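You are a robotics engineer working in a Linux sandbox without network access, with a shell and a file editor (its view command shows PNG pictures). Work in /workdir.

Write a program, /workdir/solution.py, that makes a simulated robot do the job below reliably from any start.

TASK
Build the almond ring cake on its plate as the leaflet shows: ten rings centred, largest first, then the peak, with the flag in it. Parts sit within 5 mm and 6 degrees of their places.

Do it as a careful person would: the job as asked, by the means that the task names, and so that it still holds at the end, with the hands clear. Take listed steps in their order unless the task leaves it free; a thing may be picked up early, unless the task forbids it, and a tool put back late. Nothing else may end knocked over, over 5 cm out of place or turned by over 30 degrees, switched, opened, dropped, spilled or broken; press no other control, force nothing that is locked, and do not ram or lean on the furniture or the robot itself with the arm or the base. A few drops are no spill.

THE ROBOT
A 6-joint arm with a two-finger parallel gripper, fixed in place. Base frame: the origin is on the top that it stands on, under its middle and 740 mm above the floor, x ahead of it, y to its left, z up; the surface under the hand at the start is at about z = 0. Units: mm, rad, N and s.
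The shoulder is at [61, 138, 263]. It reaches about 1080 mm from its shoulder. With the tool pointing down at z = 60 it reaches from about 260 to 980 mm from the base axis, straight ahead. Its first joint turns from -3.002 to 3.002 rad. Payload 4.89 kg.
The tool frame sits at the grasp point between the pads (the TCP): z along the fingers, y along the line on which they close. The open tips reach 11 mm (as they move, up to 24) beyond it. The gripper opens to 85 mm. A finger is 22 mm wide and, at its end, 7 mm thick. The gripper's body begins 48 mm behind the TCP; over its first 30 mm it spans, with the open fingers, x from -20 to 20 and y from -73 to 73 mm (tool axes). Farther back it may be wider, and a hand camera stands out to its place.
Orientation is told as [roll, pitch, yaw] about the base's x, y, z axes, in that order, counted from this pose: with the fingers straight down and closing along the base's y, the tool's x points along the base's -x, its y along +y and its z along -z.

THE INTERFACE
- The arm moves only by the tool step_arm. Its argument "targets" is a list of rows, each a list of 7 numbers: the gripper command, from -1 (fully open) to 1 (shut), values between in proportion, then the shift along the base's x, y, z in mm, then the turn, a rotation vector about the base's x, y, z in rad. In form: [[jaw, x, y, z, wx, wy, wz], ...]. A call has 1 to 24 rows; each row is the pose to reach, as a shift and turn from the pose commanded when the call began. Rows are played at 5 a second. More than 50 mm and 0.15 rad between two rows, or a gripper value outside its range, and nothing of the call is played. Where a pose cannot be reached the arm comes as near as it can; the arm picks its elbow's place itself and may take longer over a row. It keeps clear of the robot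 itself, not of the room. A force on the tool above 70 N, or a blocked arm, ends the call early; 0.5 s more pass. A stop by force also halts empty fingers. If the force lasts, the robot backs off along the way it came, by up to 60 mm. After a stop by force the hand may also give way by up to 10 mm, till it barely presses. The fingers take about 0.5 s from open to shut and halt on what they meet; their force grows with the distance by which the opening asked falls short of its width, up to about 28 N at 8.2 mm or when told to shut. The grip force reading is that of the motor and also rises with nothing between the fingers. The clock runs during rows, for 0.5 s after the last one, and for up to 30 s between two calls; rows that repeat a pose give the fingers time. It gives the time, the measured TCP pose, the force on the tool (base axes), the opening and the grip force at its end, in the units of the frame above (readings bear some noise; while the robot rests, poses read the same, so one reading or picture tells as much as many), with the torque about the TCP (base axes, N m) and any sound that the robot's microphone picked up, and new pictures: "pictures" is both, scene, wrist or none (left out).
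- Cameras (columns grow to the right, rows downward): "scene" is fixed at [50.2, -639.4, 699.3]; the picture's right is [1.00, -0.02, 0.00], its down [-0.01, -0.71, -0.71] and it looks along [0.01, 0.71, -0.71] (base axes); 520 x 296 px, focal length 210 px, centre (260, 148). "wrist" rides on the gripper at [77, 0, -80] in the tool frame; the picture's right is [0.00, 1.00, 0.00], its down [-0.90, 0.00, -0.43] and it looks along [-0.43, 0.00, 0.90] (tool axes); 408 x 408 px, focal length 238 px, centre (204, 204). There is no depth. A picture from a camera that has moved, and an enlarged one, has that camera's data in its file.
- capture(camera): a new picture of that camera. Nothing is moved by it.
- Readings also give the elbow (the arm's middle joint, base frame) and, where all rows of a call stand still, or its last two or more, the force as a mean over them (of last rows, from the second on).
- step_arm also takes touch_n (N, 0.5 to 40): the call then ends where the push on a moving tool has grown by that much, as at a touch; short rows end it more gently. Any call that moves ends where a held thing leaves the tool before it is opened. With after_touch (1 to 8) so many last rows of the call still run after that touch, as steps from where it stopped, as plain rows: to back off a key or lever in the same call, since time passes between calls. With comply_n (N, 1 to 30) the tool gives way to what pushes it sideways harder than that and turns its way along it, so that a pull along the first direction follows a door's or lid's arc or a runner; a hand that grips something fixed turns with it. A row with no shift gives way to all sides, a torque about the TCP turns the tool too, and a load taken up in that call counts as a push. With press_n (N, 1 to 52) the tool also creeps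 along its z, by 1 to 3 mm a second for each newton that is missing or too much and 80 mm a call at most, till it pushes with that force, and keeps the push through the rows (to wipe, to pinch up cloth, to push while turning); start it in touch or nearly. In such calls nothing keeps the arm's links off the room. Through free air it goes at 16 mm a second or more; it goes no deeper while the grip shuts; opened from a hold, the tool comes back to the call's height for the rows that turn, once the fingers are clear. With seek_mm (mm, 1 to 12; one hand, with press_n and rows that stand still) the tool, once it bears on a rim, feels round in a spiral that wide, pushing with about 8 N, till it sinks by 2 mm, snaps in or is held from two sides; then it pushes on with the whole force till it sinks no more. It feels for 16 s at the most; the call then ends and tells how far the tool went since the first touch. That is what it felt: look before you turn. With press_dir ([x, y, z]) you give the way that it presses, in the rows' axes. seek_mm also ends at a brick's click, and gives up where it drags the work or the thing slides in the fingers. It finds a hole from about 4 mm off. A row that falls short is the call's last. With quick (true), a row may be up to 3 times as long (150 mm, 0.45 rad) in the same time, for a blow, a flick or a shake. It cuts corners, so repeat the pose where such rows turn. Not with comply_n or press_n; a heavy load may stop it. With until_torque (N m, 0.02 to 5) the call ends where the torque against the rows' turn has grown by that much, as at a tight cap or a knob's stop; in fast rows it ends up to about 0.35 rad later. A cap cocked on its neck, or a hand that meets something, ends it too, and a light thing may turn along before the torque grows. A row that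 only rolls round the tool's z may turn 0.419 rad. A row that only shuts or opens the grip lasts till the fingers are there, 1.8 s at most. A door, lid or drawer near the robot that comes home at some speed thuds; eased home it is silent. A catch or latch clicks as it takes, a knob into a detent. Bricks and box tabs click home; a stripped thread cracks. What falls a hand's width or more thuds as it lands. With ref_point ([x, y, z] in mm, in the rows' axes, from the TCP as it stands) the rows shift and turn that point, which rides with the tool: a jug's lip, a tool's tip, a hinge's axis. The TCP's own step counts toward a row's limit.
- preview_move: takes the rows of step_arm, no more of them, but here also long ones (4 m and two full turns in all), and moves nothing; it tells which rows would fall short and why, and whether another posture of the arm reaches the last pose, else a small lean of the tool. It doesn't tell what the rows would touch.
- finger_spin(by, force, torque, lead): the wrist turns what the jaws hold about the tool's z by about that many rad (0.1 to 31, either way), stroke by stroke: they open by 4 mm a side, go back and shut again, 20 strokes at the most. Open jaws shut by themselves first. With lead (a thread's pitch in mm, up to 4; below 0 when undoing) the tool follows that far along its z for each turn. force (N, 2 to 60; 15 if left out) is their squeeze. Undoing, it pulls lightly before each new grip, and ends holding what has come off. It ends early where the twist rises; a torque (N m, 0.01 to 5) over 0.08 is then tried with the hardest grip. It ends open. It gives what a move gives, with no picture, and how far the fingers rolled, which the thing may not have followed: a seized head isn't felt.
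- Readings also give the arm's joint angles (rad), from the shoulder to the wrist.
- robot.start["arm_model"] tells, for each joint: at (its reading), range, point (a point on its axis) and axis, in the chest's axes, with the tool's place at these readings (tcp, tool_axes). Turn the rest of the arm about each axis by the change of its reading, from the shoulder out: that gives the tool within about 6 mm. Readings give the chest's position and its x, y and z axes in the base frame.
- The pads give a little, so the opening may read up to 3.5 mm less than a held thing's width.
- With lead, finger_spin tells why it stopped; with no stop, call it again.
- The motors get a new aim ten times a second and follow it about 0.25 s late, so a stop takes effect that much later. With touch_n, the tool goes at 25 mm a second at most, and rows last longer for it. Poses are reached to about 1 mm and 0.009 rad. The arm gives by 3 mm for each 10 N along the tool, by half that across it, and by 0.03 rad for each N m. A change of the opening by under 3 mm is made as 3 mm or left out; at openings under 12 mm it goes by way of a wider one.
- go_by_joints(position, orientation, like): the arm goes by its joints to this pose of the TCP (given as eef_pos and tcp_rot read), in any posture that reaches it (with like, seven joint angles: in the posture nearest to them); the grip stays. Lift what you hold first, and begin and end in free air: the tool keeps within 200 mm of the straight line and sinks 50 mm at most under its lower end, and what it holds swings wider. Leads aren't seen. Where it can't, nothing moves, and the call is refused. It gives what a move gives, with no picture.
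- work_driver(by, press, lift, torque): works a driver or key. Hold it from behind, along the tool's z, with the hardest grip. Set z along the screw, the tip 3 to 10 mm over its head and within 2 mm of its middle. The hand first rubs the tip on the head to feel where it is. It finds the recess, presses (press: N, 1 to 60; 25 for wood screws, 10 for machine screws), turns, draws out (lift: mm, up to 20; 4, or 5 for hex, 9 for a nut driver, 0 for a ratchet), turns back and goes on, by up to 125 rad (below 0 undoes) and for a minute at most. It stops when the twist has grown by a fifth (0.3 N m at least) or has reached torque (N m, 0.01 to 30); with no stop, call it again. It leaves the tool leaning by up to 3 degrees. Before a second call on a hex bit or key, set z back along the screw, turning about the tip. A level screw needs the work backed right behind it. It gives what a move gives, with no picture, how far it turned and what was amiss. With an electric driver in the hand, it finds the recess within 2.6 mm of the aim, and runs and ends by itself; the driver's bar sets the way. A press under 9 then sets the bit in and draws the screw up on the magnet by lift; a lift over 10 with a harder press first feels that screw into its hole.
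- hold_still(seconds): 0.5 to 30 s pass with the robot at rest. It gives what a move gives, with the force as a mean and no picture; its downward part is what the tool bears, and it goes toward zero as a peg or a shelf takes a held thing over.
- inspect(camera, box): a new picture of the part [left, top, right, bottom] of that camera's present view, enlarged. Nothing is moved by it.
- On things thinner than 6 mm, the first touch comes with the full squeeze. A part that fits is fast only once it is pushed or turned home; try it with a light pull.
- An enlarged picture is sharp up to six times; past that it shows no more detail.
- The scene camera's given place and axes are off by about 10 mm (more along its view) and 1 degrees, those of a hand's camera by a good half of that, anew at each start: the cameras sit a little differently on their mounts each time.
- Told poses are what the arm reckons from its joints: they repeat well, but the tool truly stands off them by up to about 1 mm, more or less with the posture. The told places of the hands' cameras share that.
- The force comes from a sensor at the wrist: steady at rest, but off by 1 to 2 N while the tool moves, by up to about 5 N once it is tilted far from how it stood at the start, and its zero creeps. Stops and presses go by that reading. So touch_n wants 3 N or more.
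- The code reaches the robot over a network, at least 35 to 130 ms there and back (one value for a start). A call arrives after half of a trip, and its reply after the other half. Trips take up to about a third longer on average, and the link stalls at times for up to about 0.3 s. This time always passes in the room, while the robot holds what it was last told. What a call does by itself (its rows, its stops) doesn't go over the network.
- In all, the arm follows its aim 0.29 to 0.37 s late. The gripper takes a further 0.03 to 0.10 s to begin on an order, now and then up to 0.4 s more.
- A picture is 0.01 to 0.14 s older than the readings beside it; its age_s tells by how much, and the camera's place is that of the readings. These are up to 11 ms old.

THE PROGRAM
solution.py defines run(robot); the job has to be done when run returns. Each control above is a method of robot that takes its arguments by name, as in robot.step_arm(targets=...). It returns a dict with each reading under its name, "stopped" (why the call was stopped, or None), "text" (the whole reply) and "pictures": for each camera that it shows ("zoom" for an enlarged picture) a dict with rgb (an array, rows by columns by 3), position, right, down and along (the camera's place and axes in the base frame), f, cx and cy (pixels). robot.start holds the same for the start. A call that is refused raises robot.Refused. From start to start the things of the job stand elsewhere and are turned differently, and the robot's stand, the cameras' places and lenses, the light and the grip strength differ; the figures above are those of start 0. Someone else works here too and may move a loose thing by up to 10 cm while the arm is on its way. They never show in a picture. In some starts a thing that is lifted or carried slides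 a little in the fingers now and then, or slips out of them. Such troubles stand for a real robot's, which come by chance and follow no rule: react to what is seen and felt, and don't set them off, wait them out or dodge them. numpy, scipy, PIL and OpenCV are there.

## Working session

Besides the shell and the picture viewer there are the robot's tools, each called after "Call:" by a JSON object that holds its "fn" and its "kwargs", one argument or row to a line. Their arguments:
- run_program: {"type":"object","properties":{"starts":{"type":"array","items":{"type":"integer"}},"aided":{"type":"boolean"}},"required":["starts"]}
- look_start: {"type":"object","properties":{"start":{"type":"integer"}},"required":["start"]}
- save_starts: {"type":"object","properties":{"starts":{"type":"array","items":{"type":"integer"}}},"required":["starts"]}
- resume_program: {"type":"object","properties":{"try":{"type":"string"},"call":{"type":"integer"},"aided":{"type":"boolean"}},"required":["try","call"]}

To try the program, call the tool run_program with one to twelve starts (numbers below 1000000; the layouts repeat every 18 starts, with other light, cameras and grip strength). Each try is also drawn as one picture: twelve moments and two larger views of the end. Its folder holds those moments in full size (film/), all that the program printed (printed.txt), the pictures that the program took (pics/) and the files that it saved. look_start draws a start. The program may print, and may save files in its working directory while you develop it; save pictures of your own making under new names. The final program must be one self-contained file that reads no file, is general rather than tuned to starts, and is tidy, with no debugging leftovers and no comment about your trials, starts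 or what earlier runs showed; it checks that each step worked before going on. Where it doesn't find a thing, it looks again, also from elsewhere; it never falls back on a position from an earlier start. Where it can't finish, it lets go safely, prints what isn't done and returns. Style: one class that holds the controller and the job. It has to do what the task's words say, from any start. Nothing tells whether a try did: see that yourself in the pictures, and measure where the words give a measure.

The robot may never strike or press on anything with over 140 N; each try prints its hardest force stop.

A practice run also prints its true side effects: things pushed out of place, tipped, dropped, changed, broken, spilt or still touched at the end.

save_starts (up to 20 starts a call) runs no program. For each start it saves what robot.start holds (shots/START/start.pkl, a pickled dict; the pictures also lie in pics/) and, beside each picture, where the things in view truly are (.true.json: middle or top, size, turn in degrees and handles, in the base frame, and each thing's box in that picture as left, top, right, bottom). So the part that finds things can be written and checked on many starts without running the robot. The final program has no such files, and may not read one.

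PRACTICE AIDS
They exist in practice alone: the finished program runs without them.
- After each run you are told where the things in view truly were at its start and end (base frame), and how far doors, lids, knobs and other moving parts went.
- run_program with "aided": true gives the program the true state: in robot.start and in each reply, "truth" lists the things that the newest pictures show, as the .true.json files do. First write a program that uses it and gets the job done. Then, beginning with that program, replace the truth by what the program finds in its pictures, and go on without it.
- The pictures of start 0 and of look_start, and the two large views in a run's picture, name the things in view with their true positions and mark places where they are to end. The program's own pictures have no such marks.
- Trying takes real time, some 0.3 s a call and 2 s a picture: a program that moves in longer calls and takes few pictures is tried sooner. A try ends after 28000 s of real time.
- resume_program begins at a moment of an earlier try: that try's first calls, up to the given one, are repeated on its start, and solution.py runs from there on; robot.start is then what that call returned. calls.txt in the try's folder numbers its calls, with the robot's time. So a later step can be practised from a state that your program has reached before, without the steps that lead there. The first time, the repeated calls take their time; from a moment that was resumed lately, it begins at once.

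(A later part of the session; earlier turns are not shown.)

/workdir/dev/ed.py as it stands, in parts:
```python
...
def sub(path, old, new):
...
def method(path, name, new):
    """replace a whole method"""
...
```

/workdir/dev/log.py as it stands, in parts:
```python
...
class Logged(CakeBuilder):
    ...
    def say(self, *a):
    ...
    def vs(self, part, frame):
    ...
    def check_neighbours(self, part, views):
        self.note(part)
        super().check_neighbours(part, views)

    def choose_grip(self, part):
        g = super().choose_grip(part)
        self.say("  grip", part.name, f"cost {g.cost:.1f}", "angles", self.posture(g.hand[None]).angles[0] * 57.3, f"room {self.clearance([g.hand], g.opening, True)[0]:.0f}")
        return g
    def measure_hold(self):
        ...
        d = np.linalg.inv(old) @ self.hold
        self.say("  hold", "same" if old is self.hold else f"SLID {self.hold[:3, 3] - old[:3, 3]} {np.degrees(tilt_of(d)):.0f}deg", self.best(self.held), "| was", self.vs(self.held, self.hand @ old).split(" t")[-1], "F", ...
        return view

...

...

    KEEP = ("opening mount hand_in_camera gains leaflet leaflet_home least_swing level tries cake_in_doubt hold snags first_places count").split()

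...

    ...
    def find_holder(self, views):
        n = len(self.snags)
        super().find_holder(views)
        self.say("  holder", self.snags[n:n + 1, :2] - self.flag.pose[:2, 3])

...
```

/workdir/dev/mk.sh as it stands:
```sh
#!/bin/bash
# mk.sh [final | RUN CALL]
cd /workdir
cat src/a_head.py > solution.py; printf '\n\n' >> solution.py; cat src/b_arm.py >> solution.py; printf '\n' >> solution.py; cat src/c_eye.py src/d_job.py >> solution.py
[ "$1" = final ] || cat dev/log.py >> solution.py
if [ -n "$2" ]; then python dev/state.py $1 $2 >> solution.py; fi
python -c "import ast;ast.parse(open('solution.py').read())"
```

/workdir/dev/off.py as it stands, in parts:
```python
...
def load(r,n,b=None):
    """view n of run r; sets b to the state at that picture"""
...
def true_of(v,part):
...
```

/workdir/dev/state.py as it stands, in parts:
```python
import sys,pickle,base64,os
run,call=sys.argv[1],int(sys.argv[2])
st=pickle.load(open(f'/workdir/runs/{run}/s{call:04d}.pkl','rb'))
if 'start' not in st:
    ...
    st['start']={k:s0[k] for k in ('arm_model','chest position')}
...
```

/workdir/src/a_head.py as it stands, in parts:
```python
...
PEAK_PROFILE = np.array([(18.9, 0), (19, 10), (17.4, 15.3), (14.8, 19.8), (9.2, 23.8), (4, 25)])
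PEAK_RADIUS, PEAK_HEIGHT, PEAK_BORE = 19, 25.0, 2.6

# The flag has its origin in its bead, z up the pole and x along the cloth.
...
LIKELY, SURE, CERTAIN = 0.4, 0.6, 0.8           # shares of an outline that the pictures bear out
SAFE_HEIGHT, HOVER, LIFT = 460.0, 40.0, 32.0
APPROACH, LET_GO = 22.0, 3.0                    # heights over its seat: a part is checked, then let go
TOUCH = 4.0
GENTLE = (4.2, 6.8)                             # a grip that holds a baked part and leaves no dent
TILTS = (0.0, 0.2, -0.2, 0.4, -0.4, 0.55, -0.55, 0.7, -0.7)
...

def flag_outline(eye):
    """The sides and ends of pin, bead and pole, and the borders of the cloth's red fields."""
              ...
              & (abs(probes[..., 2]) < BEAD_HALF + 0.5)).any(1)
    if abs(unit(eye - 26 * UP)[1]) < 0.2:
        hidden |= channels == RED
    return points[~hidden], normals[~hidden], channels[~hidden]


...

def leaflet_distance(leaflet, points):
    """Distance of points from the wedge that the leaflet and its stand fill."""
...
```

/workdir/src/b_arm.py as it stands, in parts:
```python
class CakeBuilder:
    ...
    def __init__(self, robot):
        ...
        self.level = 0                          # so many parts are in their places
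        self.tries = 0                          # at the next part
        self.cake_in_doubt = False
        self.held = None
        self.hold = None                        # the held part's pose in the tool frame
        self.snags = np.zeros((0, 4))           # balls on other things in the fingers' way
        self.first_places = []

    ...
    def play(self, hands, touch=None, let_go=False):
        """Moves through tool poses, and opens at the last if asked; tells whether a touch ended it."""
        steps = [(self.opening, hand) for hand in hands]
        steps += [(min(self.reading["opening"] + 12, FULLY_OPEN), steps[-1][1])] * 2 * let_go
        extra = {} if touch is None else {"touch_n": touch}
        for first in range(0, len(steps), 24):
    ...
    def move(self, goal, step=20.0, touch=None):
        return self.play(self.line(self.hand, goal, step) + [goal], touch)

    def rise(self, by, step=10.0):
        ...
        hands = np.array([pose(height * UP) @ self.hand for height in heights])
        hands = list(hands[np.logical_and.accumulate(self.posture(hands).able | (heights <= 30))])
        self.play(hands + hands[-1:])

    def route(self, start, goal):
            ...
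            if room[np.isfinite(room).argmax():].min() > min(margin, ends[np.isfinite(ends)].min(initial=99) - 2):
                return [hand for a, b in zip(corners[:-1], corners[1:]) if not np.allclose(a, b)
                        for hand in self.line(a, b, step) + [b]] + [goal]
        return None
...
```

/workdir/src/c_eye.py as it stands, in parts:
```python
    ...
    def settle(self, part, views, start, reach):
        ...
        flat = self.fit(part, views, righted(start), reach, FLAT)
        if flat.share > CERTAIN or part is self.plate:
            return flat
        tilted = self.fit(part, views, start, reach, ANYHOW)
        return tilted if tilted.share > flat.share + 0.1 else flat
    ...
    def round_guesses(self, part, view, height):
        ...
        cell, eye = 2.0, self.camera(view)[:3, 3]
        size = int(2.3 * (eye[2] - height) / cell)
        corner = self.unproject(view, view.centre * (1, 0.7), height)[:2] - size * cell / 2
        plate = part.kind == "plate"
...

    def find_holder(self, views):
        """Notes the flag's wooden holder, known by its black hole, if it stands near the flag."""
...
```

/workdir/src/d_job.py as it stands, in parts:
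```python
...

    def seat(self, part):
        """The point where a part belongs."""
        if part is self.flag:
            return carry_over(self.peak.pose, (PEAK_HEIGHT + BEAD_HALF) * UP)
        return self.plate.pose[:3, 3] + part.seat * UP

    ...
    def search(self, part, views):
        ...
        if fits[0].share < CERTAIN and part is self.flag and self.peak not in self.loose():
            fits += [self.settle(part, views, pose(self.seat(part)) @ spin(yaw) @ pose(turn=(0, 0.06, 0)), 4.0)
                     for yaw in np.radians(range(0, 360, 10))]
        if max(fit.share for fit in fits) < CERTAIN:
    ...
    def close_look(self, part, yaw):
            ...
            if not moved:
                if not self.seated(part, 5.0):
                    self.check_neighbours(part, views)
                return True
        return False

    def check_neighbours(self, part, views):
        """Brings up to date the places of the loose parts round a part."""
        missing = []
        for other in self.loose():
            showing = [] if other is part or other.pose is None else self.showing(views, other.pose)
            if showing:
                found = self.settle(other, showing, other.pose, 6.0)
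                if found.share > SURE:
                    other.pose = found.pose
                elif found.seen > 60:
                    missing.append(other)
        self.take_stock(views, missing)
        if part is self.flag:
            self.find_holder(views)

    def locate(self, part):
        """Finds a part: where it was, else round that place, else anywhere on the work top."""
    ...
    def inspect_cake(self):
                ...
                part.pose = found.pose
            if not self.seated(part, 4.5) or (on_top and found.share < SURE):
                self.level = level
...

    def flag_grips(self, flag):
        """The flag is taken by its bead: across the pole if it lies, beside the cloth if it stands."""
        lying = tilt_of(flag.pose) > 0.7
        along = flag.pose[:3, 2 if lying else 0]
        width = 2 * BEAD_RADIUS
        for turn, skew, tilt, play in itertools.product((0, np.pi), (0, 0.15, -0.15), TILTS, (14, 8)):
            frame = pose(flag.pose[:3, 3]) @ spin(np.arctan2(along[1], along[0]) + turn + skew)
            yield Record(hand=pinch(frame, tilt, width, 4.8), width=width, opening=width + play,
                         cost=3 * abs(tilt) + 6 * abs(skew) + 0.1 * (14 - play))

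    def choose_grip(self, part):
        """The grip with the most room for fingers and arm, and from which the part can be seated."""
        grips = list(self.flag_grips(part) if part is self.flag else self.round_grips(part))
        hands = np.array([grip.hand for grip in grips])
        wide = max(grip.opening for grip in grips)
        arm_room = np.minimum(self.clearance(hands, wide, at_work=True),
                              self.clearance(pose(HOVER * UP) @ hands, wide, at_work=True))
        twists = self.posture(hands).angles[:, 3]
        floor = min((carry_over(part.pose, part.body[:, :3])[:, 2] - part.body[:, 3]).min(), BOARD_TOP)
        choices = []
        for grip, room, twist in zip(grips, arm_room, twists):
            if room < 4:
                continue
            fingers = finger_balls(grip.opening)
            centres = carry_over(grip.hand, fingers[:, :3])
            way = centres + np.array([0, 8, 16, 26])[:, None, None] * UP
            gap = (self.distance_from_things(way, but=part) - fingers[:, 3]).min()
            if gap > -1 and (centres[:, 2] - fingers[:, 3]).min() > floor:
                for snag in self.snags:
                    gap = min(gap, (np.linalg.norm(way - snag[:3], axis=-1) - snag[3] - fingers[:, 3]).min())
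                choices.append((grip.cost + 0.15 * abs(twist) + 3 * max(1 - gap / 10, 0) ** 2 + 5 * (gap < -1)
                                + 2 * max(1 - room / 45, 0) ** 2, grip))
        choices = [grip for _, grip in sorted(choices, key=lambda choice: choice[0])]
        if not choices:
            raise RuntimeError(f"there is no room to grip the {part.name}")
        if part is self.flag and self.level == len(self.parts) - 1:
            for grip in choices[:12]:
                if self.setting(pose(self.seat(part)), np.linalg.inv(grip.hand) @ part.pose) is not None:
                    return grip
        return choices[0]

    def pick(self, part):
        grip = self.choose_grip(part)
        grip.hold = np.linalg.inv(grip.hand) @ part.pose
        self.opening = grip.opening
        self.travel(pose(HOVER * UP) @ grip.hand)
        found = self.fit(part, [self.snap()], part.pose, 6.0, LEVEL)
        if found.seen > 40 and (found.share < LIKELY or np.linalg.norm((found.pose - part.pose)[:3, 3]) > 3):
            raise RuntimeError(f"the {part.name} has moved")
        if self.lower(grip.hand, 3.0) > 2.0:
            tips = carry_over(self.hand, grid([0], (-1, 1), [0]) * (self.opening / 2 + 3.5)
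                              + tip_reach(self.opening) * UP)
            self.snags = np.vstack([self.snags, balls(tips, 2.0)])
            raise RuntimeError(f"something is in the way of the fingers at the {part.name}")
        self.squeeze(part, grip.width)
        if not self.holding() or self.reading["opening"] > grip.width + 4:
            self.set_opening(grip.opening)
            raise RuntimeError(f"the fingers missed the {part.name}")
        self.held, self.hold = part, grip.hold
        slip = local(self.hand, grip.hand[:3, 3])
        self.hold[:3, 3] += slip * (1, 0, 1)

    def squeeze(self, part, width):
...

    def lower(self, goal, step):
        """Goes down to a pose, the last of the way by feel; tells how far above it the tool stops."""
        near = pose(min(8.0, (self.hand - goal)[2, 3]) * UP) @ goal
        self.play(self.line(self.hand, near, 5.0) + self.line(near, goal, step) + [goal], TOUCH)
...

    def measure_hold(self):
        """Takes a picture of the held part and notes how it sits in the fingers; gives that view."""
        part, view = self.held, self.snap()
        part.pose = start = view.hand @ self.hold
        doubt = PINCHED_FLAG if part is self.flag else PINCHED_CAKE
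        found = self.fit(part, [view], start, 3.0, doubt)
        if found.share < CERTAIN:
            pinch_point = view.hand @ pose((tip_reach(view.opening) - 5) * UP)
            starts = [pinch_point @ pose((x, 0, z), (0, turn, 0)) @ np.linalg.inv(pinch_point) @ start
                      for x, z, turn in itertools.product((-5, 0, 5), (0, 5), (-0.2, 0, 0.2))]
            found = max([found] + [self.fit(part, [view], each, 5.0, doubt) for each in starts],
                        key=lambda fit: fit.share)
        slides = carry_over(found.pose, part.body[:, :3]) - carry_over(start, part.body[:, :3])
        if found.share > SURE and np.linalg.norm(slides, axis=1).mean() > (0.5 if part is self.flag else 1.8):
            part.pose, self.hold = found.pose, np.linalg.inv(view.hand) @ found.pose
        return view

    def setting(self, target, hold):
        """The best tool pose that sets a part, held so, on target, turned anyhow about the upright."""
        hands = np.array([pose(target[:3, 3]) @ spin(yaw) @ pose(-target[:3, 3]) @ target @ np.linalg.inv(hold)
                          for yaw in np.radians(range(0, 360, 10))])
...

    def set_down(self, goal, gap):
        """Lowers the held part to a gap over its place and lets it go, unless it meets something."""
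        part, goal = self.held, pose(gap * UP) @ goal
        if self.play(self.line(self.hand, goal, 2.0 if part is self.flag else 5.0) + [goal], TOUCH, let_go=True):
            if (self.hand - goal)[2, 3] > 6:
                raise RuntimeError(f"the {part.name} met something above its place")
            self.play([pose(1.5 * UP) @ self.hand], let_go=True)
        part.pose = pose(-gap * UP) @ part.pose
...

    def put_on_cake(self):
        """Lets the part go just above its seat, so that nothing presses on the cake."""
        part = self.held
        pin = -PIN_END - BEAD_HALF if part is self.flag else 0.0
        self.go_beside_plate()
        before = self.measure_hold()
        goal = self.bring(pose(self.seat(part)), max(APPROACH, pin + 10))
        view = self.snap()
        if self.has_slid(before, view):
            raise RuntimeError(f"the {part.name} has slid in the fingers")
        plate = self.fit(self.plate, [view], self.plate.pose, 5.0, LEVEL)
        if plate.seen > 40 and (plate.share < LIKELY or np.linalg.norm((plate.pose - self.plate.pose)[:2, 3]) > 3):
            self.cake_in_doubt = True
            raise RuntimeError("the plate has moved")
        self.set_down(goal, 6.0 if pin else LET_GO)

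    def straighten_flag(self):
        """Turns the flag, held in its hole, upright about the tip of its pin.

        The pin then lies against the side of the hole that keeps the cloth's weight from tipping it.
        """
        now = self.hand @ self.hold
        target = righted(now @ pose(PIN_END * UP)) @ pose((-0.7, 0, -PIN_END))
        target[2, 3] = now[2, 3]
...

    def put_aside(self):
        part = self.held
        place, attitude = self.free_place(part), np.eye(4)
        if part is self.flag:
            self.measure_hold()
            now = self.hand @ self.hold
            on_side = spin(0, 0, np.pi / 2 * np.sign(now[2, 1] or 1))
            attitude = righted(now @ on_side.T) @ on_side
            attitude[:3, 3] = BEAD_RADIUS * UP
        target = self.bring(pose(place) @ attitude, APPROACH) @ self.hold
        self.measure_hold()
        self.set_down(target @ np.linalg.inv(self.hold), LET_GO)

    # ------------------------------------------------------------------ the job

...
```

```bash
cd /workdir; cp -r src src_v3; cat > dev/e1.py <<'E'
exec(open('/workdir/dev/ed.py').read())
# --- settling
sub(B,'''        steps = [(self.opening, hand) for hand in hands]
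        steps += [(min(self.reading["opening"] + 12, FULLY_OPEN), steps[-1][1])] * 2 * let_go
''','''        steps = [(self.opening, hand) for hand in hands + hands[-1:] * SETTLING_ROWS]
        steps += [(min(self.reading["opening"] + 12, FULLY_OPEN), hands[-1])] * 2 * let_go
''')
sub(B,'''        return self.play(self.line(self.hand, goal, step) + [goal], touch)''','''        return self.play(self.line(self.hand, goal, step), touch)''')
sub(B,'''        hands = list(hands[np.logical_and.accumulate(self.posture(hands).able | (heights <= 30))])
        self.play(hands + hands[-1:])''','''        self.play(list(hands[np.logical_and.accumulate(self.posture(hands).able | (heights <= 30))]))''')
sub(B,'''                return [hand for a, b in zip(corners[:-1], corners[1:]) if not np.allclose(a, b)
                        for hand in self.line(a, b, step) + [b]] + [goal]''','''                return [hand for a, b in zip(corners[:-1], corners[1:]) if not np.allclose(a, b)
                        for hand in self.line(a, b, step) + [b]] or [goal]''')
sub(A,'''TOUCH = 4.0
''','''TOUCH, SETTLING_ROWS = 4.0, 2
''')
sub(A,'''PEAK_RADIUS, PEAK_HEIGHT, PEAK_BORE = 19, 25.0, 2.6
''','''PEAK_RADIUS, PEAK_HEIGHT, PEAK_BORE, PEAK_DOME = 19, 25.0, 2.6, 23.3
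''')
sub(B,'''        self.tries = 0                          # at the next part
''','''        self.tries = 0                          # at the next part
        self.misses_with_hold = 0
''')
sub(B,'''        self.snags = np.zeros((0, 4))           # balls on other things in the fingers' way
''','''        self.holder = np.zeros((0, 4))          # balls that fill the flag's holder
        self.snags = np.zeros((0, 4))           # balls where the fingers have met something
''')
# --- eye
sub(C,'''        if flat.share > CERTAIN or part is self.plate:
            return flat
''','''        on_seat = part is self.plate or np.linalg.norm(flat.pose[:3, 3] - self.seat(part)) < 6
        if flat.share > CERTAIN or part is self.plate or (on_seat and flat.share > SURE):
            return flat
''')
sub(C,'''        size = int(2.3 * (eye[2] - height) / cell)
''','''        size = int(2.3 * max(eye[2] - height, 20) / cell)
''')
method(C,'find_holder','''
    def holes(self, views, middle, reach):
        """Places on a level round a point, and how much they look like a hole in something brown."""
        cell, size = 0.5, int(4 * reach)
        disc = cv2.getStructuringElement(cv2.MORPH_ELLIPSE, (21, 21))
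        corner, darkness = middle[:2] - reach, np.inf
        for view in views:
            red, baked = (self.plan_view(view, image, corner, size, cell, middle[2])
                          for image in (view.red, view.colours[..., BAKED].copy()))
            around, brown = (cv2.morphologyEx(plan, cv2.MORPH_CLOSE, disc) for plan in (red, baked))
            depth = (brown > 20) * (around - red) / (around + 10)
            darkness = np.minimum(darkness, cv2.GaussianBlur(depth, (0, 0), 3))
        xs, ys = np.meshgrid(np.arange(size) * cell + corner[0], np.arange(size) * cell + corner[1])
        return np.dstack([xs, ys, np.full(xs.shape, middle[2])]).reshape(-1, 3), darkness.ravel()

    def find_holder(self, views):
        """Notes the flag's wooden holder, known by its black hole, if it stands near the flag."""
        places, darkness = self.holes(views, np.append(self.flag.pose[:2, 3], HOLDER_TOP), 70)
        darkness[self.distance_from_things(places - 10 * UP) < HOLDER_RADIUS - 1] = 0
        if darkness.max() > HOLE:
            wall = spokes(14) * (HOLDER_RADIUS - 2.5) + places[darkness.argmax()]
            self.holder = balls(np.vstack([wall - depth * UP for depth in (2, 7, 12)]), 3.0)

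    def find_mouth(self, view):
        """Brings the peak's place up to date by its hole; tells whether the view shows that."""
        mouth = carry_over(self.peak.pose, (PEAK_HEIGHT - 0.5) * UP)
        places, darkness = self.holes([view], mouth, 16)
        darkness[np.linalg.norm(places - mouth, axis=1) > 8] = 0
        if darkness.max() > HOLE:
            self.peak.pose = pose(places[darkness.argmax()] - mouth) @ self.peak.pose
        return darkness.max() > HOLE
''')
sub(A,'''SAFE_HEIGHT, HOVER''','''HOLE = 0.25                                     # so much darker than its rim is a hole at least
SAFE_HEIGHT, HOVER''')
E
python dev/e1.py; cat > dev/t5.py <<'E'
exec(open('/workdir/dev/off.py').read())
import re
for s,n in [(12,115),(12,141),(12,158),(12,171),(2,120),(2,142),(2,187),(2,205),(1,122),(1,148),(1,180),(2,230)]:
    b,v=load(f'027_start{s}',n)
    old=b.peak.pose[:3,3].copy(); t=true_of(v,b.peak)
    pl,d=b.holes([v],carry_over(b.peak.pose,24.5*UP),16)
    ok=b.find_mouth(v)
    print(s,n,ok,round(float(d.max()),2),'shift',b.peak.pose[:2,3]-old[:2],'err',b.peak.pose[:2,3]-t['centre'][:2])
for s in (11,12,1,2,10):
    log=open(f'runs/027_start{s}/printed.txt').read().split('\n')
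    n=[int(re.search(r' p(\d+) ',l).group(1)) for l in log if 'look flag' in l][0]
    _,v0=load(f'027_start{s}',n-1); b,v=load(f'027_start{s}',n)
    t=time.time();b.find_holder([v0,v]); pl,d=b.holes([v0,v],np.append(b.flag.pose[:2,3],28),70)
    print(s,round(float(d.max()),2),pl[d.argmax()]-b.flag.pose[:3,3], b.holder[:,:2].mean(0)-b.flag.pose[:2,3] if len(b.holder) else None,round(time.time()-t,2))
E
python dev/t5.py
```

```text
12 115 True 0.67 shift [-0.5  1. ] err [-1.9  0.2]
12 141 True 0.57 shift [-1.  -6.5] err [-1.4 -1.3]
12 158 True 0.6 shift [ 0. -6.] err [-1.4 -0.8]
12 171 True 0.57 shift [-0.5 -6. ] err [-0.9 -1.8]
2 120 True 0.65 shift [ 0.  -0.5] err [-1.2  0.2]
2 142 True 0.56 shift [-0.5  7. ] err [-1.7  0.7]
2 187 True 0.66 shift [0.5 0.5] err [0.3 1.9]
2 205 True 0.57 shift [0.  5.5] err [-1.2  1.9]
1 122 True 0.62 shift [ 0.  -0.5] err [-0.3 -0. ]
1 148 True 0.49 shift [3.5 5. ] err [-0.8  0.5]
1 180 True 0.58 shift [8. 0.] err [ 0.7 -5.5]
2 230 True 0.44 shift [1.5 6. ] err [-0.7  2.4]
11 0.68 [21.5  3.  12.8] [21.5  3. ] 0.08
12 0.59 [-17.   42.   12.3] [-17.  42.] 0.07
1 0.58 [-17.   46.   12.7] [-17.  46.] 0.07
2 0.27 [-17.5 -10.5  17.8] None 0.07
10 0.61 [-41.5 -70.   -7.4] None 0.07
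```

```bash
cd /workdir; cat > dev/e2.py <<'E'
exec(open('/workdir/dev/ed.py').read())
sub(A,'HOLE = 0.25 ','HOLE = 0.33 ')
sub(A,'''def leaflet_distance(''','''def headroom(hold):
    """How far above its seat the flag, held so, has to be let go, for the fingers to clear the peak."""
    fingers = finger_balls(2 * BEAD_RADIUS)
    centres = local(hold, fingers[:, :3]) + (BEAD_HALF + PEAK_DOME) * UP
    squares = (PEAK_DOME + fingers[:, 3] + 3) ** 2 - (centres[:, :2] ** 2).sum(1)
    return (np.sqrt(squares[squares > 0]) - centres[squares > 0, 2]).max(initial=1.5)


def leaflet_distance(''')
sub(A,'''    if abs(unit(eye - 26 * UP)[1]) < 0.2:
        hidden |= channels == RED
''','''    if edge_on(eye, 0.2):
        hidden |= channels == RED
''')
sub(A,'''def flag_outline(eye):''','''def edge_on(eye, angle):
    """Whether an eye, told in the flag's frame, is within an angle of the cloth's plane."""
    return abs(unit(eye - CLOTH_MIDDLE)[1]) < angle


def flag_outline(eye):''')

method(D,'seated','''
    def seated(self, part, slack, lean):
        off = part.pose[:3, 3] - self.seat(part)
        return np.hypot(off[0], off[1]) < slack and abs(off[2]) < 3.5 and tilt_of(part.pose) < lean

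    def planted(self):
        """Whether the flag's pin is in the peak."""
        tip = local(self.peak.pose, carry_over(self.flag.pose, PIN_END * UP))
        return np.hypot(tip[0], tip[1]) < 5 and 0 < tip[2] < 18 and tilt_of(self.flag.pose) < 0.35
''')
method(D,'seat','''
    def seat(self, part):
        """The point where a part belongs."""
        return self.plate.pose[:3, 3] + part.seat * UP
''')
sub(D,'''            fits += [self.settle(part, views, pose(self.seat(part)) @ spin(yaw) @ pose(turn=(0, 0.06, 0)), 4.0)
                     for yaw in np.radians(range(0, 360, 10))]''','''            perch = pose(carry_over(self.peak.pose, (PEAK_HEIGHT + BEAD_HALF) * UP))
            fits += [self.settle(part, views, perch @ spin(yaw, 0.06), 4.0)
                     for yaw in np.radians(range(0, 360, 10))]''')
sub(D,'''                if not self.seated(part, 5.0):
                    self.check_neighbours(part, views)
                return True''','''                if part is self.flag or not self.seated(part, 5.0, UPRIGHT):
                    self.check_neighbours(part, views)
                return True''')
method(D,'check_neighbours','''
    def check_neighbours(self, part, views):
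        """Brings up to date the places of the loose parts round a part, and of what bears the flag."""
        missing = []
        for other in self.loose() + [self.peak] * (self.parts[self.level] is self.flag):
            showing = [] if other is part or other.pose is None else self.showing(views, other.pose)
            if showing:
                found = self.settle(other, showing, other.pose, 6.0)
                if found.share > SURE and found.seen > 40:
                    other.pose = found.pose
                elif found.seen > 60 and other in self.loose():
                    missing.append(other)
        self.take_stock(views, missing)
        if part is self.flag and not self.on_plate(part.pose):
            self.find_holder(views)
''')
sub(D,'''            if not self.seated(part, 4.5) or''','''            if not self.seated(part, 4.6, 0.1) or''')
method(D,'flag_grips','''
    def flag_grips(self, flag):
        """The flag is taken by its bead: across the pole if it lies, beside the cloth if it stands."""
        lying = tilt_of(flag.pose) > 0.7
        along, width = flag.pose[:3, 2 if lying else 0], 2 * BEAD_RADIUS
        shifts = (0, -5, 5, -9) if lying else (0,)
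        for turn, skew, tilt, play, shift in itertools.product((0, np.pi), (0, 0.15, -0.15), TILTS,
                                                               (14, 8), shifts):
            if abs(shift) * abs(tilt) < 3.7:
                frame = pose(flag.pose[:3, 3] + shift * along) @ spin(np.arctan2(along[1], along[0]))
                hand = pinch(frame @ spin(turn + skew), tilt, width, 4.8)
                cloth_hides_pin = not lying and hand[:3, 0] @ along > 0
                yield Record(hand=hand, width=width, opening=width + play,
                             cost=3 * abs(tilt) + 6 * abs(skew) + 0.1 * (14 - play) + 0.3 * abs(shift)
                             + 0.5 * cloth_hides_pin)
''')
method(D,'choose_grip','''
    def choose_grip(self, part):
        """The grip with the most room for fingers and arm, and from which the part can be seated."""
        grips = list(self.flag_grips(part) if part is self.flag else self.round_grips(part))
        hands = np.array([grip.hand for grip in grips])
        wide = max(grip.opening for grip in grips)
        arm_room = np.minimum(self.clearance(hands, wide, at_work=True),
                              self.clearance(pose(HOVER * UP) @ hands, wide, at_work=True))
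        twists = self.posture(hands).angles[:, 3]
        floor = min((carry_over(part.pose, part.body[:, :3])[:, 2] - part.body[:, 3]).min(), BOARD_TOP)
        snags, choices = np.vstack([self.holder, self.snags]), []
        for grip, room, twist in zip(grips, arm_room, twists):
            if room < 4:
                continue
            fingers = finger_balls(grip.opening)
            centres = carry_over(grip.hand, fingers[:, :3])
            way = centres + np.array([0, 6, 12, 19, 26])[:, None, None] * UP
            gap = (self.distance_from_things(way, but=part) - fingers[:, 3]).min()
            if gap > -1 and (centres[:, 2] - fingers[:, 3]).min() > floor:
                gaps = np.linalg.norm(way[..., None, :] - snags[:, :3], axis=-1) - snags[:, 3] - fingers[:, 3:]
                gap = gaps.min(initial=gap)
                grip.hold = np.linalg.inv(grip.hand) @ part.pose
                grip.cost += (0.15 * abs(twist) + 3 * max(1 - gap / 10, 0) ** 2 + 2 * max(2 - gap, 0)
                              + 2 * max(1 - room / 45, 0) ** 2)
                choices.append(grip)
        if not choices:
            raise RuntimeError(f"there is no room to grip the {part.name}")
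        choices = sorted(choices, key=lambda grip: grip.cost)
        if part is self.flag is self.parts[self.level]:
            return min(choices[:20], key=lambda grip: grip.cost + 3 * (not self.can_seat(part, grip.hold)))
        return choices[0]

    def can_seat(self, part, hold):
        if part is self.flag and headroom(hold) > 9.5:
            return False
        return self.setting(pose(self.seat(part)), hold) is not None
''')
method(D,'pick','''
    def pick(self, part):
        grip = self.choose_grip(part)
        self.opening = grip.opening
        self.travel(pose(HOVER * UP) @ grip.hand)
        if part is not self.flag or tilt_of(part.pose) > 0.7:
            found = self.fit(part, [self.snap()], part.pose, 6.0, LEVEL)
            moved = np.linalg.norm((found.pose - part.pose)[:3, 3]) > 3
            if found.seen > 40 and (found.share < LIKELY or moved):
                raise RuntimeError(f"the {part.name} has moved")
        if self.lower(grip.hand) > 2.0:
            tips = grid((-8, 0, 8), np.array([-1, 1]) * (self.opening / 2 + 3.5), [tip_reach(self.opening)])
            self.snags = np.vstack([self.snags, balls(carry_over(self.hand, tips), 1.0)])
            raise RuntimeError(f"something is in the way of the fingers at the {part.name}")
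        self.squeeze(part, grip.width)
        if not self.holding() or self.reading["opening"] > grip.width + 4:
            self.set_opening(grip.opening)
            raise RuntimeError(f"the fingers missed the {part.name}")
        self.held, self.hold, self.misses_with_hold = part, grip.hold, 0
        self.hold[:3, 3] += local(self.hand, grip.hand[:3, 3]) * (1, 0, 1)
''')
method(D,'lower','''
    def lower(self, goal):
        """Goes down to a pose, the last of the way slowly; tells how far above it a touch stops the tool."""
        near = pose(min(8.0, (self.hand - goal)[2, 3]) * UP) @ goal
        touched = self.play(self.line(self.hand, near, 5.0) + self.line(near, goal, 3.0), TOUCH)
        return (self.hand - goal)[2, 3] if touched else 0.0
''')
method(D,'measure_hold','''
    def measure_hold(self):
        """Notes how the held part sits in the fingers; gives the view, or None if it tells nothing."""
        part, view = self.held, self.snap()
        part.pose = start = view.hand @ self.hold
        if part is self.flag and edge_on(local(start, self.camera(view)[:3, 3]), 0.25):
            return None
        doubt = PINCHED_FLAG if part is self.flag else PINCHED_CAKE
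        found = self.fit(part, [view], start, 3.0, doubt)
        if found.share < CERTAIN:
            pinch_point = view.hand @ pose((tip_reach(view.opening) - 5) * UP)
            starts = [pinch_point @ pose((x, 0, z), (0, turn, 0)) @ np.linalg.inv(pinch_point) @ start
                      for x, z, turn in itertools.product((-5, 0, 5), (0, 5), (-0.2, 0, 0.2))]
            found = max([found] + [self.fit(part, [view], each, 5.0, doubt) for each in starts],
                        key=lambda fit: fit.share)
        slides = carry_over(found.pose, part.body[:, :3]) - carry_over(start, part.body[:, :3])
        if found.share > SURE and np.linalg.norm(slides, axis=1).mean() > (0.5 if part is self.flag else 1.8):
            part.pose, self.hold = found.pose, np.linalg.inv(view.hand) @ found.pose
        return view
''')
method(D,'set_down','''
    def set_down(self, way, gap):
        """Follows a way that ends a gap over the held part's place and lets go, unless it meets something."""
        part = self.held
        if self.play(way, TOUCH, let_go=True):
            if (self.hand - way[-1])[2, 3] > 6:
                raise RuntimeError(f"the {part.name} met something above its place")
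            self.play([pose(1.5 * UP) @ self.hand], let_go=True)
        part.pose = pose(-gap * UP) @ part.pose
        if part is self.flag:
            self.move(self.hand @ pose((0, 0, -HOVER)), 8.0)
        else:
            self.rise(HOVER)

    def drop_in_place(self, goal):
        """Lets the held part go just above where a tool pose would set it, so that nothing is pressed."""
        self.set_down(self.line(self.hand, pose(LET_GO * UP) @ goal, 5.0), LET_GO)
''')
method(D,'put_on_cake','''
    def put_on_cake(self):
        """Brings the held part over its seat, checks that neither has moved, and sets it there."""
        part = self.held
        self.misses_with_hold += 1
        self.go_beside_plate()
        before = self.measure_hold()
        goal = self.bring(pose(self.seat(part)), APPROACH + 8 * (part is self.flag))
        view = self.snap()
        if before is not None and self.has_slid(before, view):
            raise RuntimeError(f"the {part.name} has slid in the fingers")
        plate = self.fit(self.plate, [view], self.plate.pose, 5.0, LEVEL)
        if plate.seen > 40 and (plate.share < LIKELY or np.linalg.norm((plate.pose - self.plate.pose)[:2, 3]) > 3):
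            self.cake_in_doubt = True
            raise RuntimeError("the plate has moved")
        if part is not self.flag:
            self.drop_in_place(goal)
        elif self.find_mouth(view):
            self.plant_flag()
        else:
            self.cake_in_doubt = True
            raise RuntimeError("the hole in the peak is not to be seen")
''')
method(D,'straighten_flag','''
    def plant_flag(self):
        """Sets the held flag upright in the peak, and draws the peak to the middle with the pin.

        The hole is wider than the pin. The last move is away from the cloth, so that the pin ends
        against the side of the hole where the cloth's weight cannot tip it.
        """
        now, gap = self.hand @ self.hold, headroom(self.hold)
        over, inserted, middle = righted(now), righted(now), righted(now)
        inserted[:3, 3] = carry_over(self.peak.pose, (PEAK_HEIGHT + BEAD_HALF + gap) * UP)
        over[:3, 3] = *inserted[:2, 3], max(now[2, 3], inserted[2, 3])
        middle[:3, 3] = *self.plate.pose[:2, 3], inserted[2, 3]
        corners = [frame @ np.linalg.inv(self.hold)
                   for frame in (now, over, inserted, middle @ pose((2.0, 0, 0)), middle @ pose((-1.7, 0, 0)))]
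        self.set_down([hand for a, b in zip(corners[:-1], corners[1:]) for hand in self.line(a, b, 1.3) + [b]], gap)
''')
method(D,'put_aside','''
    def put_aside(self):
        """Lays the held part on a free spot; the flag as flat as the hand can turn it."""
        part, attitude = self.held, np.eye(4)
        if part is self.flag:
            self.measure_hold()
            pole = TOOL_DOWN[:3, :3] @ self.hold[:3, 2]
            attitude = spin(0, np.clip(np.arctan(pole[2] / (pole[0] or 1e-9)), -0.8, 0.8)) @ TOOL_DOWN @ self.hold
            attitude[:3, 3] = 0
            attitude[2, 3] = (part.body[:, 3] - carry_over(attitude, part.body[:, :3])[:, 2]).max()
        target = self.bring(pose(self.free_place(part)) @ attitude, APPROACH) @ self.hold
        self.measure_hold()
        self.drop_in_place(target @ np.linalg.inv(self.hold))
''')
method(D,'advance','''
    def in_place(self, part):
        """Whether a part sits well; after some tries, whether it sits well enough."""
        slack, lean = (3.8, UPRIGHT) if self.tries < 8 else (4.4, 0.09)
        return self.seated(part, slack, lean) and (part is not self.flag or self.seated(self.peak, slack, 0.1))

    def advance(self):
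        """Counts the next part if it is in its place, else does the next step towards that."""
        part = self.parts[self.level]
        self.tries += 1
        if self.held is None:
            self.opening = FULLY_OPEN
            self.locate(part)
            if self.in_place(part) and not self.cake_in_doubt:
                self.level, self.tries = self.level + 1, 0
                return
            planted = part is self.flag and self.planted()
            on_plate = self.on_plate(part.pose)
            if self.cake_in_doubt and (planted or self.seated(part, 5.0, UPRIGHT) or not on_plate):
                self.inspect_cake()
                return
            self.cake_in_doubt |= on_plate and np.linalg.norm(part.pose[:3, 3] - self.seat(part)) > 12
            self.pick(self.lying_on(part))
            if planted:
                self.plant_flag()
                return
            self.rise(LIFT)
        if (self.held is part and not self.cake_in_doubt and self.misses_with_hold < 4
                and self.can_seat(part, self.hold)):
            self.put_on_cake()
        else:
            self.put_aside()
''')
sub(A,'''TOUCH, SETTLING_ROWS''','''UPRIGHT = 0.075
TOUCH, SETTLING_ROWS''')
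# logger
sub(L,'''    def set_down(self, goal, gap):
        c = self.robot.calls
        try:
            super().set_down(goal, gap)
        finally:
            if self.robot.calls - c != 2:
''','''    def find_mouth(self, view):
        old = self.peak.pose[:2, 3].copy()
        r = super().find_mouth(view)
        self.say("  mouth", r, self.peak.pose[:2, 3] - old, f"headroom {headroom(self.hold):.1f}")
        return r

    def set_down(self, way, gap):
        c = self.robot.calls
        try:
            super().set_down(way, gap)
        finally:
            if self.robot.calls - c != 1 + (len(way) + 27) // 24:
''')
sub(L,'''    def lower(self, goal, step):
        r = super().lower(goal, step)
        self.say("  lower", f"left {r:.1f}", "F",''','''    def lower(self, goal):
        r = super().lower(goal)
        self.say("  lower", f"left {r:.1f}", (self.hand - goal)[:3, 3], "F",''')
sub(L,'''        n = len(self.snags)
        super().find_holder(views)
        self.say("  holder", self.snags[n:n + 1, :2] - self.flag.pose[:2, 3])''','''        super().find_holder(views)
        self.say("  holder", self.holder[:, :2].mean(0) - self.flag.pose[:2, 3] if len(self.holder) else None)''')
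sub(L,'''        self.say("  hold", "same"''','''        if view is None:
            self.say("  hold edge-on", self.vs(self.held, self.held.pose))
            return view
        self.say("  hold", "same"''')
sub(L,'hold snags first_places count','hold snags holder misses_with_hold first_places count')
sub(L,'''        super().check_neighbours(part, views)
''','''        super().check_neighbours(part, views)
        if part is self.flag and self.on_plate(part.pose):
            self.say("  peak", self.vs(self.peak, self.peak.pose), "off", self.peak.pose[:3, 3] - self.seat(self.peak),
                     "bead", local(righted(part.pose), self.peak.pose[:3, 3]) * -1)
''')
E
python dev/e2.py; cat > dev/t6.py <<'E'
exec(open('/workdir/dev/off.py').read())
import re
for s in (11,12,1,2,10):
    log=open(f'runs/027_start{s}/printed.txt').read().split('\n')
    n=[int(re.search(r' p(\d+) ',l).group(1)) for l in log if 'look flag' in l][0]
    _,v0=load(f'027_start{s}',n-1); b,v=load(f'027_start{s}',n)
    b.snags=np.zeros((0,4))
    b.flag.pose=b.search(b.flag,[v0,v]).pose
    b.check_neighbours(b.flag,[v0,v])
    t=time.time(); g=b.choose_grip(b.flag)
    print(s,round(time.time()-t,1),'cost',round(g.cost,1),'open',g.opening,'tilt',np.degrees(tilt_of(g.hand@TOOL_DOWN)).round(),'hold',g.hold[:3,3],'headroom',round(headroom(g.hold),1),b.can_seat(b.flag,g.hold))
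for tilt in TILTS:
    print(tilt,[round(float(headroom(np.linalg.inv(pinch(pose((sh,0,0)),tilt,13,4.8))@spin(0,np.pi/2))),1) for sh in (0,-5,5,-9)])
E
python dev/t6.py
```

```text
11 0.2 cost 6.4 open 27.0 tilt 11.0 hold [ 8.6 -1.3 23.7] headroom 17.7 False
12 0.4 cost 0.8 open 27.0 tilt 0.0 hold [-0.  -0.  19.4] headroom 6.1 True
1 0.4 cost 0.6 open 27.0 tilt 0.0 hold [-0.  -0.  19.4] headroom 5.7 True
2 0.2 cost 3.1 open 27.0 tilt 32.0 hold [ 6.4  0.  21.4] headroom 6.6 False
10 0.2 cost 0.8 open 27.0 tilt 0.0 hold [-0.   0.  19.4] headroom 1.5 True
0.0 [5.7, 10.7, 1.5, 14.7]
0.2 [5.3, 10.3, 1.5, 14.3]
-0.2 [6.5, 11.5, 1.5, 15.5]
0.4 [8.6, 13.6, 3.6, 17.6]
-0.4 [3.6, 8.6, 1.5, 12.6]
0.55 [8.5, 13.5, 3.5, 17.5]
-0.55 [4.2, 9.2, 1.5, 13.2]
0.7 [7.3, 12.3, 2.3, 16.3]
-0.7 [5.6, 10.6, 1.5, 14.6]
```

```bash
cd /workdir; cat > dev/e3.py <<'E'
exec(open('/workdir/dev/ed.py').read())
sub(D,'''            if abs(shift) * abs(tilt) < 3.7:
''','''            if abs(shift) * abs(tilt) < 3.7 and (shift <= 0 or abs(tilt) > 0.3):      # off the cloth
''')
E
python dev/e3.py; cat > dev/x2.py <<'E'
def experiment(self):
    self.put_leaflet_back=lambda:None
    def truth(tag):
        self.truth=self.robot.capture(camera="scene")["truth"]
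        f,p,q=self.true_of(self.flag),self.true_of(self.peak),self.true_of(self.plate)
        print('>>>',tag,'flag',f['centre'],f['yaw'],'TILT',f['tilt'],'peak',np.array(p['centre'])-q['centre'],p['tilt'])
    CakeBuilder.build(self)
    truth('built')
    for k in range(5):
        self.level=11; self.tries=0
        self.opening=FULLY_OPEN
        self.pick(self.flag)
        now=self.hand@self.hold
        spoil=now@pose((2.5,[0,2,-2,3,0][k],2),(0,0.1,0))@spin([0,0.5,0.5,0.5,0.5][k])
        self.set_down(self.line(self.hand,spoil@np.linalg.inv(self.hold),1.0),2)
        truth('spoiled')
        self.tries=0
        while self.level==11 and self.tries<5:
            self.advance()
        truth('fixed')
    self.robot.hold_still(seconds=30)
    truth('later')
Logged.build=experiment
E
dev/mk.sh 027_start2 537; cat dev/x2.py >> solution.py; sed -n 537,538p runs/027_start2/calls.txt
```

```text
537 1032.8 s capture
538 1040.8 s step_arm
```

Call:
{"fn": "resume_program", "kwargs": {
  "try": "027_start2",
  "call": 537,
  "aided": true
}}

```text
start 2: the program ran to its end; ended at 1487 s after 177 calls; force stops 0; side effects: none; picture: runs/028_start2/film.png
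truly, at the start (base frame, mm): footed cake plate middle [600.0, 50.0, 15.0], turned 126.0 degrees; almond ring middle [403.0, -399.0, 14.0], turned 118.0 degrees; almond ring middle [972.0, 195.0, 16.0], turned 44.0 degrees; almond ring middle [322.0, -194.0, 16.0], turned 45.0 degrees; almond ring middle [583.0, -209.0, 16.0], turned 45.0 degrees; almond ring middle [883.0, 76.0, 16.0], turned -141.0 degrees; almond ring middle [872.0, 333.0, 16.0], turned -125.0 degrees; almond ring middle [816.0, 174.0, 16.0], turned -134.0 degrees; almond ring middle [467.0, -148.0, 16.0], turned 45.0 degrees; almond ring middle [424.0, -65.0, 16.0], turned 30.0 degrees; almond ring middle [754.0, 125.0, 16.0], turned 44.0 degrees; almond peak middle [781.0, 271.0, 21.0], turned -39.0 degrees; cake flag middle [1002.0, 302.0, 7.0], turned 107.0 degrees; ring cake leaflet middle [410.0, 208.0, 133.0], turned 42.0 degrees
truly, at the end (base frame, mm): footed cake plate middle [600.0, 50.0, 15.0], turned 126.0 degrees; almond ring middle [600.0, 49.0, 38.0], turned 148.0 degrees; almond ring middle [600.0, 50.0, 54.0], turned -46.0 degrees; almond ring middle [600.0, 51.0, 70.0], turned 65.0 degrees; almond ring middle [598.0, 51.0, 86.0], turned 65.0 degrees; almond ring middle [601.0, 50.0, 102.0], turned -150.0 degrees; almond ring middle [601.0, 51.0, 118.0], turned -155.0 degrees; almond ring middle [601.0, 50.0, 134.0], turned -143.0 degrees; almond ring middle [601.0, 50.0, 150.0], turned 65.0 degrees; almond ring middle [602.0, 50.0, 166.0], turned 50.0 degrees; almond ring middle [603.0, 50.0, 182.0], turned 45.0 degrees; almond peak middle [602.0, 50.0, 203.0], turned -118.0 degrees; cake flag middle [407.0, 25.0, 6.0], turned -127.0 degrees; ring cake leaflet middle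 [440.0, 236.0, 133.0], turned 43.0 degrees
0.2 -0.2 -0.2] F [0.2, -0.5, 0.7] 
[1310s p209 c644]   squeeze w13.0 asked 7.0 12.8 22.3 calls 1
[1329s p212 c652] look flag n47 share 0.70/36 [598.7  63.9 229. ] t7.2 err[ 4.7 32.9  1. ] T7 seat-off [ 0.2 -1.4  0.2]
[1329s p212 c652]   peak [600.7  51.  203.5] t3.5 err[2.7 4.  0.5] T0 off [1.4 1.  0.2] bead [-2.4  1.2 31.9]
[1329s p212 c652]   grip flag cost 2.8 angles [-14.7   3.2  11.  106.5] room 22
[1343s p212 c655]   lower left 0.0 [ 0.2 -0.4  0.1] F [0.0, 0.3, 0.2] 
[1344s p212 c656]   squeeze w13.0 asked 7.0 12.8 22.6 calls 1
[1363s p215 c664] look flag n47 share 0.72/38 [598.5  33.4 228.5] t8.2 err[4.5 3.4 0.5] T6 seat-off [-0.4 -2.4  0.1]
[1363s p215 c664]   peak [600.7  51.  203.5] t3.5 err[2.7 4.  0.5] T0 off [1.4 1.  0.2] bead [ 3.4 -1.8 31.9]
[1363s p215 c664]   grip flag cost 2.7 angles [-14.8   3.1  11.1 -74.5] room 21
[1376s p215 c667]   lower left 0.0 [ 0.1 -0.4  0. ] F [0.0, 0.3, 0.7] 
[1378s p215 c668]   squeeze w13.0 asked 7.0 12.8 22.8 calls 1
[1399s p218 c677] look flag n47 share 0.63/105 [593.3  30.6 226.9] t8.1 err[-1.7 -1.4 -1.1] T6 seat-off [0.  1.7 0.2]
[1399s p218 c677]   close look FAILED flag
[1420s p223 c687] look flag n37 share 0.94/170 [594.3  32.7 228.3] t6.1 err[-0.7  0.7  0.3] T6 seat-off [-3.1 -3.1  0.3]
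[1420s p223 c687]   peak [600.7  51.  203.5] t3.5 err[2.7 2.  0.5] T0 off [1.4 1.  0.2] bead [ 4.7 -3.9 32.1]
[1420s p223 c687]   grip flag cost 2.5 angles [-15.2   1.3  11.4 -83.3] room 22
[1434s p223 c690]   lower left 0.0 [-0.1 -0.1 -0.4] F [0.1, 0.1, 1.0] 
[1437s p223 c691]   squeeze w13.0 asked 7.0 12.8 17.7 calls 1
[1459s p226 c700] look flag n47 share 0.62/48 [599.1  28.7 229.7] t0.7 err[ 0.1 -6.3  1.7] T5 seat-off [ 1.6 -7.8  0.2]
[1459s p226 c700]   peak [600.7  51.  203.5] t3.5 err[ 0.7 -0.   0.5] T0 off [1.4 1.  0.2] bead [ 8.6  1.5 32. ]
[1459s p226 c700]   grip flag cost 2.2 angles [-15.5   1.4  11.4 -82.7] room 21
[1472s p226 c703]   lower left 0.0 [-0.  -0.3  0.3] F [-0.1, -0.7, 0.6] 
[1473s p226 c704]   squeeze w13.0 asked 7.0 12.8 21.7 calls 1
[1478s p227 c707]   hold edge-on [ 597.1 -115.3  260.6] t0.4 err[-1.9 -6.3  0.6] T3
[1483s p228 c709]   mouth False [0. 0.] headroom 1.5
Stopped: the hole in the peak is not to be seen.
[1483s p229 c710]   hold edge-on [614.2  47.7 260.4] t0.3 err[ 6.2 -0.3  0.4] T3
Stopped: the flag cannot be set down as it is held.
Not done: flag.
[1487s p229 c712] END level 11 cpu 21
TRUE off/z/tilt 1/0/0 0/0/0 1/0/0 2/0/0 1/0/0 1/0/0 1/0/0 1/0/0 2/0/0 3/0/0 2/0/0 185/-223/98
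```

```bash
cd /workdir; head -42 runs/028_start2/printed.txt | cut -c1-175
```

```text
[1044s p184 c542] look flag n1 share 0.99/252 [427.5 -16.   13.3] t90.1 err[-0.5  1.   1.3] T90 seat-off 
[1044s p184 c542]   holder None
[1044s p184 c542]   grip flag cost 0.2 angles [-21.7   0.   -0.   59. ] room 37
[1051s p185 c545]   lower left 0.0 [ 0.2 -0.3 -0.5] F [0.0, -0.1, -0.4] 
[1053s p185 c546]   squeeze w13.0 asked 7.0 12.8 23.1 calls 1
[1057s p186 c549]   hold SLID [ 1.3 -0.  -0.3] 0deg n1 share 1.00/97 [454.8  -3.9  45.2] t90.2 err[-1.2  0.1  1.2] T91 | was 90.0 err[-0.5  0.5  1.1] T91 F 23.5
[1067s p187 c552]   hover same 0.81/840 [585.4  47.7 259.4] t0.1 err[ 0.4 -1.3  2.4] T0
[1067s p187 c552]   mouth True [0.5 0. ] headroom 7.0
[1090s p190 c561] look flag n1 share 0.91/164 [583.2  46.  228.3] t5.9 err[-0.8  1.   0.3] T6 seat-off [-2.6  1.1  0.3]
[1090s p190 c561]   peak [600.   51.7 203.4] t3.6 err[ 1.  -0.3  0.4] T0 off [0.8 1.7 0.1] bead [ 3.4 -0.7 32.1]
[1090s p190 c561]   grip flag cost 2.8 angles [ -12.2   -9.5    6.5 -145.9] room 22
[1102s p190 c564]   lower left 0.0 [ 0.1 -0.1  0.3] F [0.5, 0.6, 0.6] 
[1103s p190 c565]   squeeze w13.0 asked 7.0 12.8 18.6 calls 1
[1127s p193 c574] look flag n1 share 0.87/165 [587.3  43.8 229.1] t4.2 err[-0.7  1.8  1.1] T4 seat-off [0.6 0.4 0.5]
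[1127s p193 c574]   peak [600.   51.7 203.4] t3.6 err[-1.   0.7  0.4] T0 off [0.8 1.7 0.1] bead [ 0.7  1.  32.4]
[1152s p197 c584] inspect 12 -> 12 0.85/385 0.63/152 0.60/70 0.55/66 0.52/65 0.65/63 0.63/90 0.62/90 0.66/76 0.66/86 0.53/101 0.72/250
[1152s p197 c584]    offs 0.2 0.8 1.6 1.2 1.2 0.2 0.5 0.2 0.6 2.1 1.7 0.7
>>> built flag [588.0, 42.0, 228.0] -150.0 TILT 4 peak [  1.   1. 188.] 0
[1152s p197 c585]   grip flag cost 2.8 angles [ -12.9   -8.4    7.8 -137.4] room 22
[1164s p197 c588]   lower left 0.0 [-0.1  0.2 -0.2] F [-0.2, 0.4, 0.4] 
[1165s p197 c589]   squeeze w13.0 asked 7.0 12.8 22.6 calls 1
>>> spoiled flag [586.0, 41.0, 228.0] -146.0 TILT 7 peak [  0.   0. 188.] 0
[1187s p200 c599] look flag n1 share 0.91/163 [585.3  42.  228.3] t7.7 err[-0.7  1.   0.3] T7 seat-off [-1.7 -0.3  0.7]
[1187s p200 c599]   peak [600.7  51.  203.5] t3.5 err[0.7 1.  0.5] T0 off [1.4 1.  0.2] bead [ 3.3 -0.7 32.5]
[1187s p200 c599]   grip flag cost 2.6 angles [ -13.2   -7.9    8.3 -134. ] room 21
[1199s p200 c602]   lower left 0.0 [-0.4 -0.3 -0.1] F [0.8, 0.4, 0.0] 
[1200s p200 c603]   squeeze w13.0 asked 7.0 12.8 22.3 calls 1
[1224s p203 c612] look flag n37 share 0.91/161 [588.7  39.6 228.5] t7.0 err[-1.3  1.6  0.5] T7 seat-off [-0.1 -0.6  0.7]
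[1224s p203 c612]   peak [600.7  51.  203.5] t3.5 err[-1.3 -0.   0.5] T0 off [1.4 1.  0.2] bead [ 2.2  0.1 32.5]
[1224s p203 c612]   grip flag cost 2.6 angles [ -13.9   -6.2    9.7 -122.9] room 22
[1238s p203 c615]   lower left 0.0 [-0.1 -0.4  0.1] F [0.8, -0.3, -0.1] 
[1239s p203 c616]   squeeze w13.0 asked 7.0 12.8 22.5 calls 1
[1262s p206 c625] look flag n1 share 0.89/160 [588.9  40.6 229.1] t3.4 err[-1.1  1.6  1.1] T4 seat-off [-0.4  0.4  0.4]
[1262s p206 c625]   peak [600.7  51.  203.5] t3.5 err[-0.3 -0.   0.5] T0 off [1.4 1.  0.2] bead [ 1.7 -0.8 32.2]
>>> fixed flag [590.0, 39.0, 228.0] -135.0 TILT 4 peak [  1.   1. 188.] 0
[1262s p206 c626]   grip flag cost 2.7 angles [ -13.9   -6.     9.8 -121.9] room 22
[1274s p206 c629]   lower left 0.0 [ 0.2 -0.2  0.5] F [0.8, 0.2, 0.8] 
[1275s p206 c630]   squeeze w13.0 asked 7.0 12.8 23.5 calls 1
>>> spoiled flag [596.0, 33.0, 228.0] -106.0 TILT 7 peak [  1.  -1. 188.] 0
[1295s p209 c640] look flag n47 share 0.73/103 [594.1  31.7 226.8] t7.4 err[-1.9 -1.3 -1.2] T7 seat-off [1.3 0.8 0.2]
[1295s p209 c640]   peak [600.7  51.  203.5] t3.5 err[-0.3  2.   0.5] T0 off [1.4 1.  0.2] bead [-0.2  0.1 31.9]
[1295s p209 c640]   grip flag cost 2.8 angles [-14.4   3.2  11.  106.3] room 22
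```

```bash
cd /workdir; cat > dev/x3.py <<'E'
def experiment(self):
    self.put_leaflet_back=lambda:None
    shots=[]
    def truth(tag):
        self.truth=self.robot.capture(camera="scene")["truth"]
        f,p,q=self.true_of(self.flag),self.true_of(self.peak),self.true_of(self.plate)
        y=np.radians(f['yaw']); R=spin(y)[:3,:3]
        print('>>>',tag.ljust(8),'flag',(np.array(f['centre'])-q['centre'])@R-(14.35,0,0),f['yaw'],'TILT',f['tilt'],'peak',(np.array(p['centre'])-q['centre'])@R,p['tilt'],
              'est',((self.hand@self.hold)[:3,3]-self.plate.pose[:3,3])@R if self.held else '')
    def zoom(tag):
        c=np.array([50.2,-639.4,699.3]); pic=self.robot.capture(camera="scene")["pictures"]["scene"]
        d=np.array([600,50,225.])-pic['position']; u=pic['cx']+pic['f']*(d@pic['right'])/(d@pic['along']); v=pic['cy']+pic['f']*(d@pic['down'])/(d@pic['along'])
        z=self.robot.inspect(camera="scene",box=[int(u-16),int(v-16),int(u+16),int(v+16)])["pictures"]["zoom"]["rgb"]
        shots.append(cv2.resize(z,(300,300)))
    self.advance(); truth('first')
    for k,(back,gap) in enumerate([(1.7,1.5),(3.0,1.5),(3.0,0.3),(1.7,0.3)]):
        self.opening=FULLY_OPEN
        self.locate(self.flag)
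        self.pick(self.flag); truth('closed')
        now=self.hand@self.hold
        middle=righted(now); middle[:3,3]=*self.plate.pose[:2,3],now[2,3]-0.5+gap
        up=righted(now); up[2,3]=middle[2,3]
        for tag,frame in (('up',up),('+2',middle@pose((2,0,0))),('back',middle@pose((-back,0,0)))):
            self.move(frame@np.linalg.inv(self.hold),1.3); truth(tag)
        self.snap()
        self.play([self.hand],let_go=True); truth('opened'); self.snap()
        self.move(self.hand@pose((0,0,-HOVER)),8.0); truth('away')
        print()
Logged.build=experiment
E
dev/mk.sh 027_start2 537; cat dev/x3.py >> solution.py
```

```text
(no output)
```

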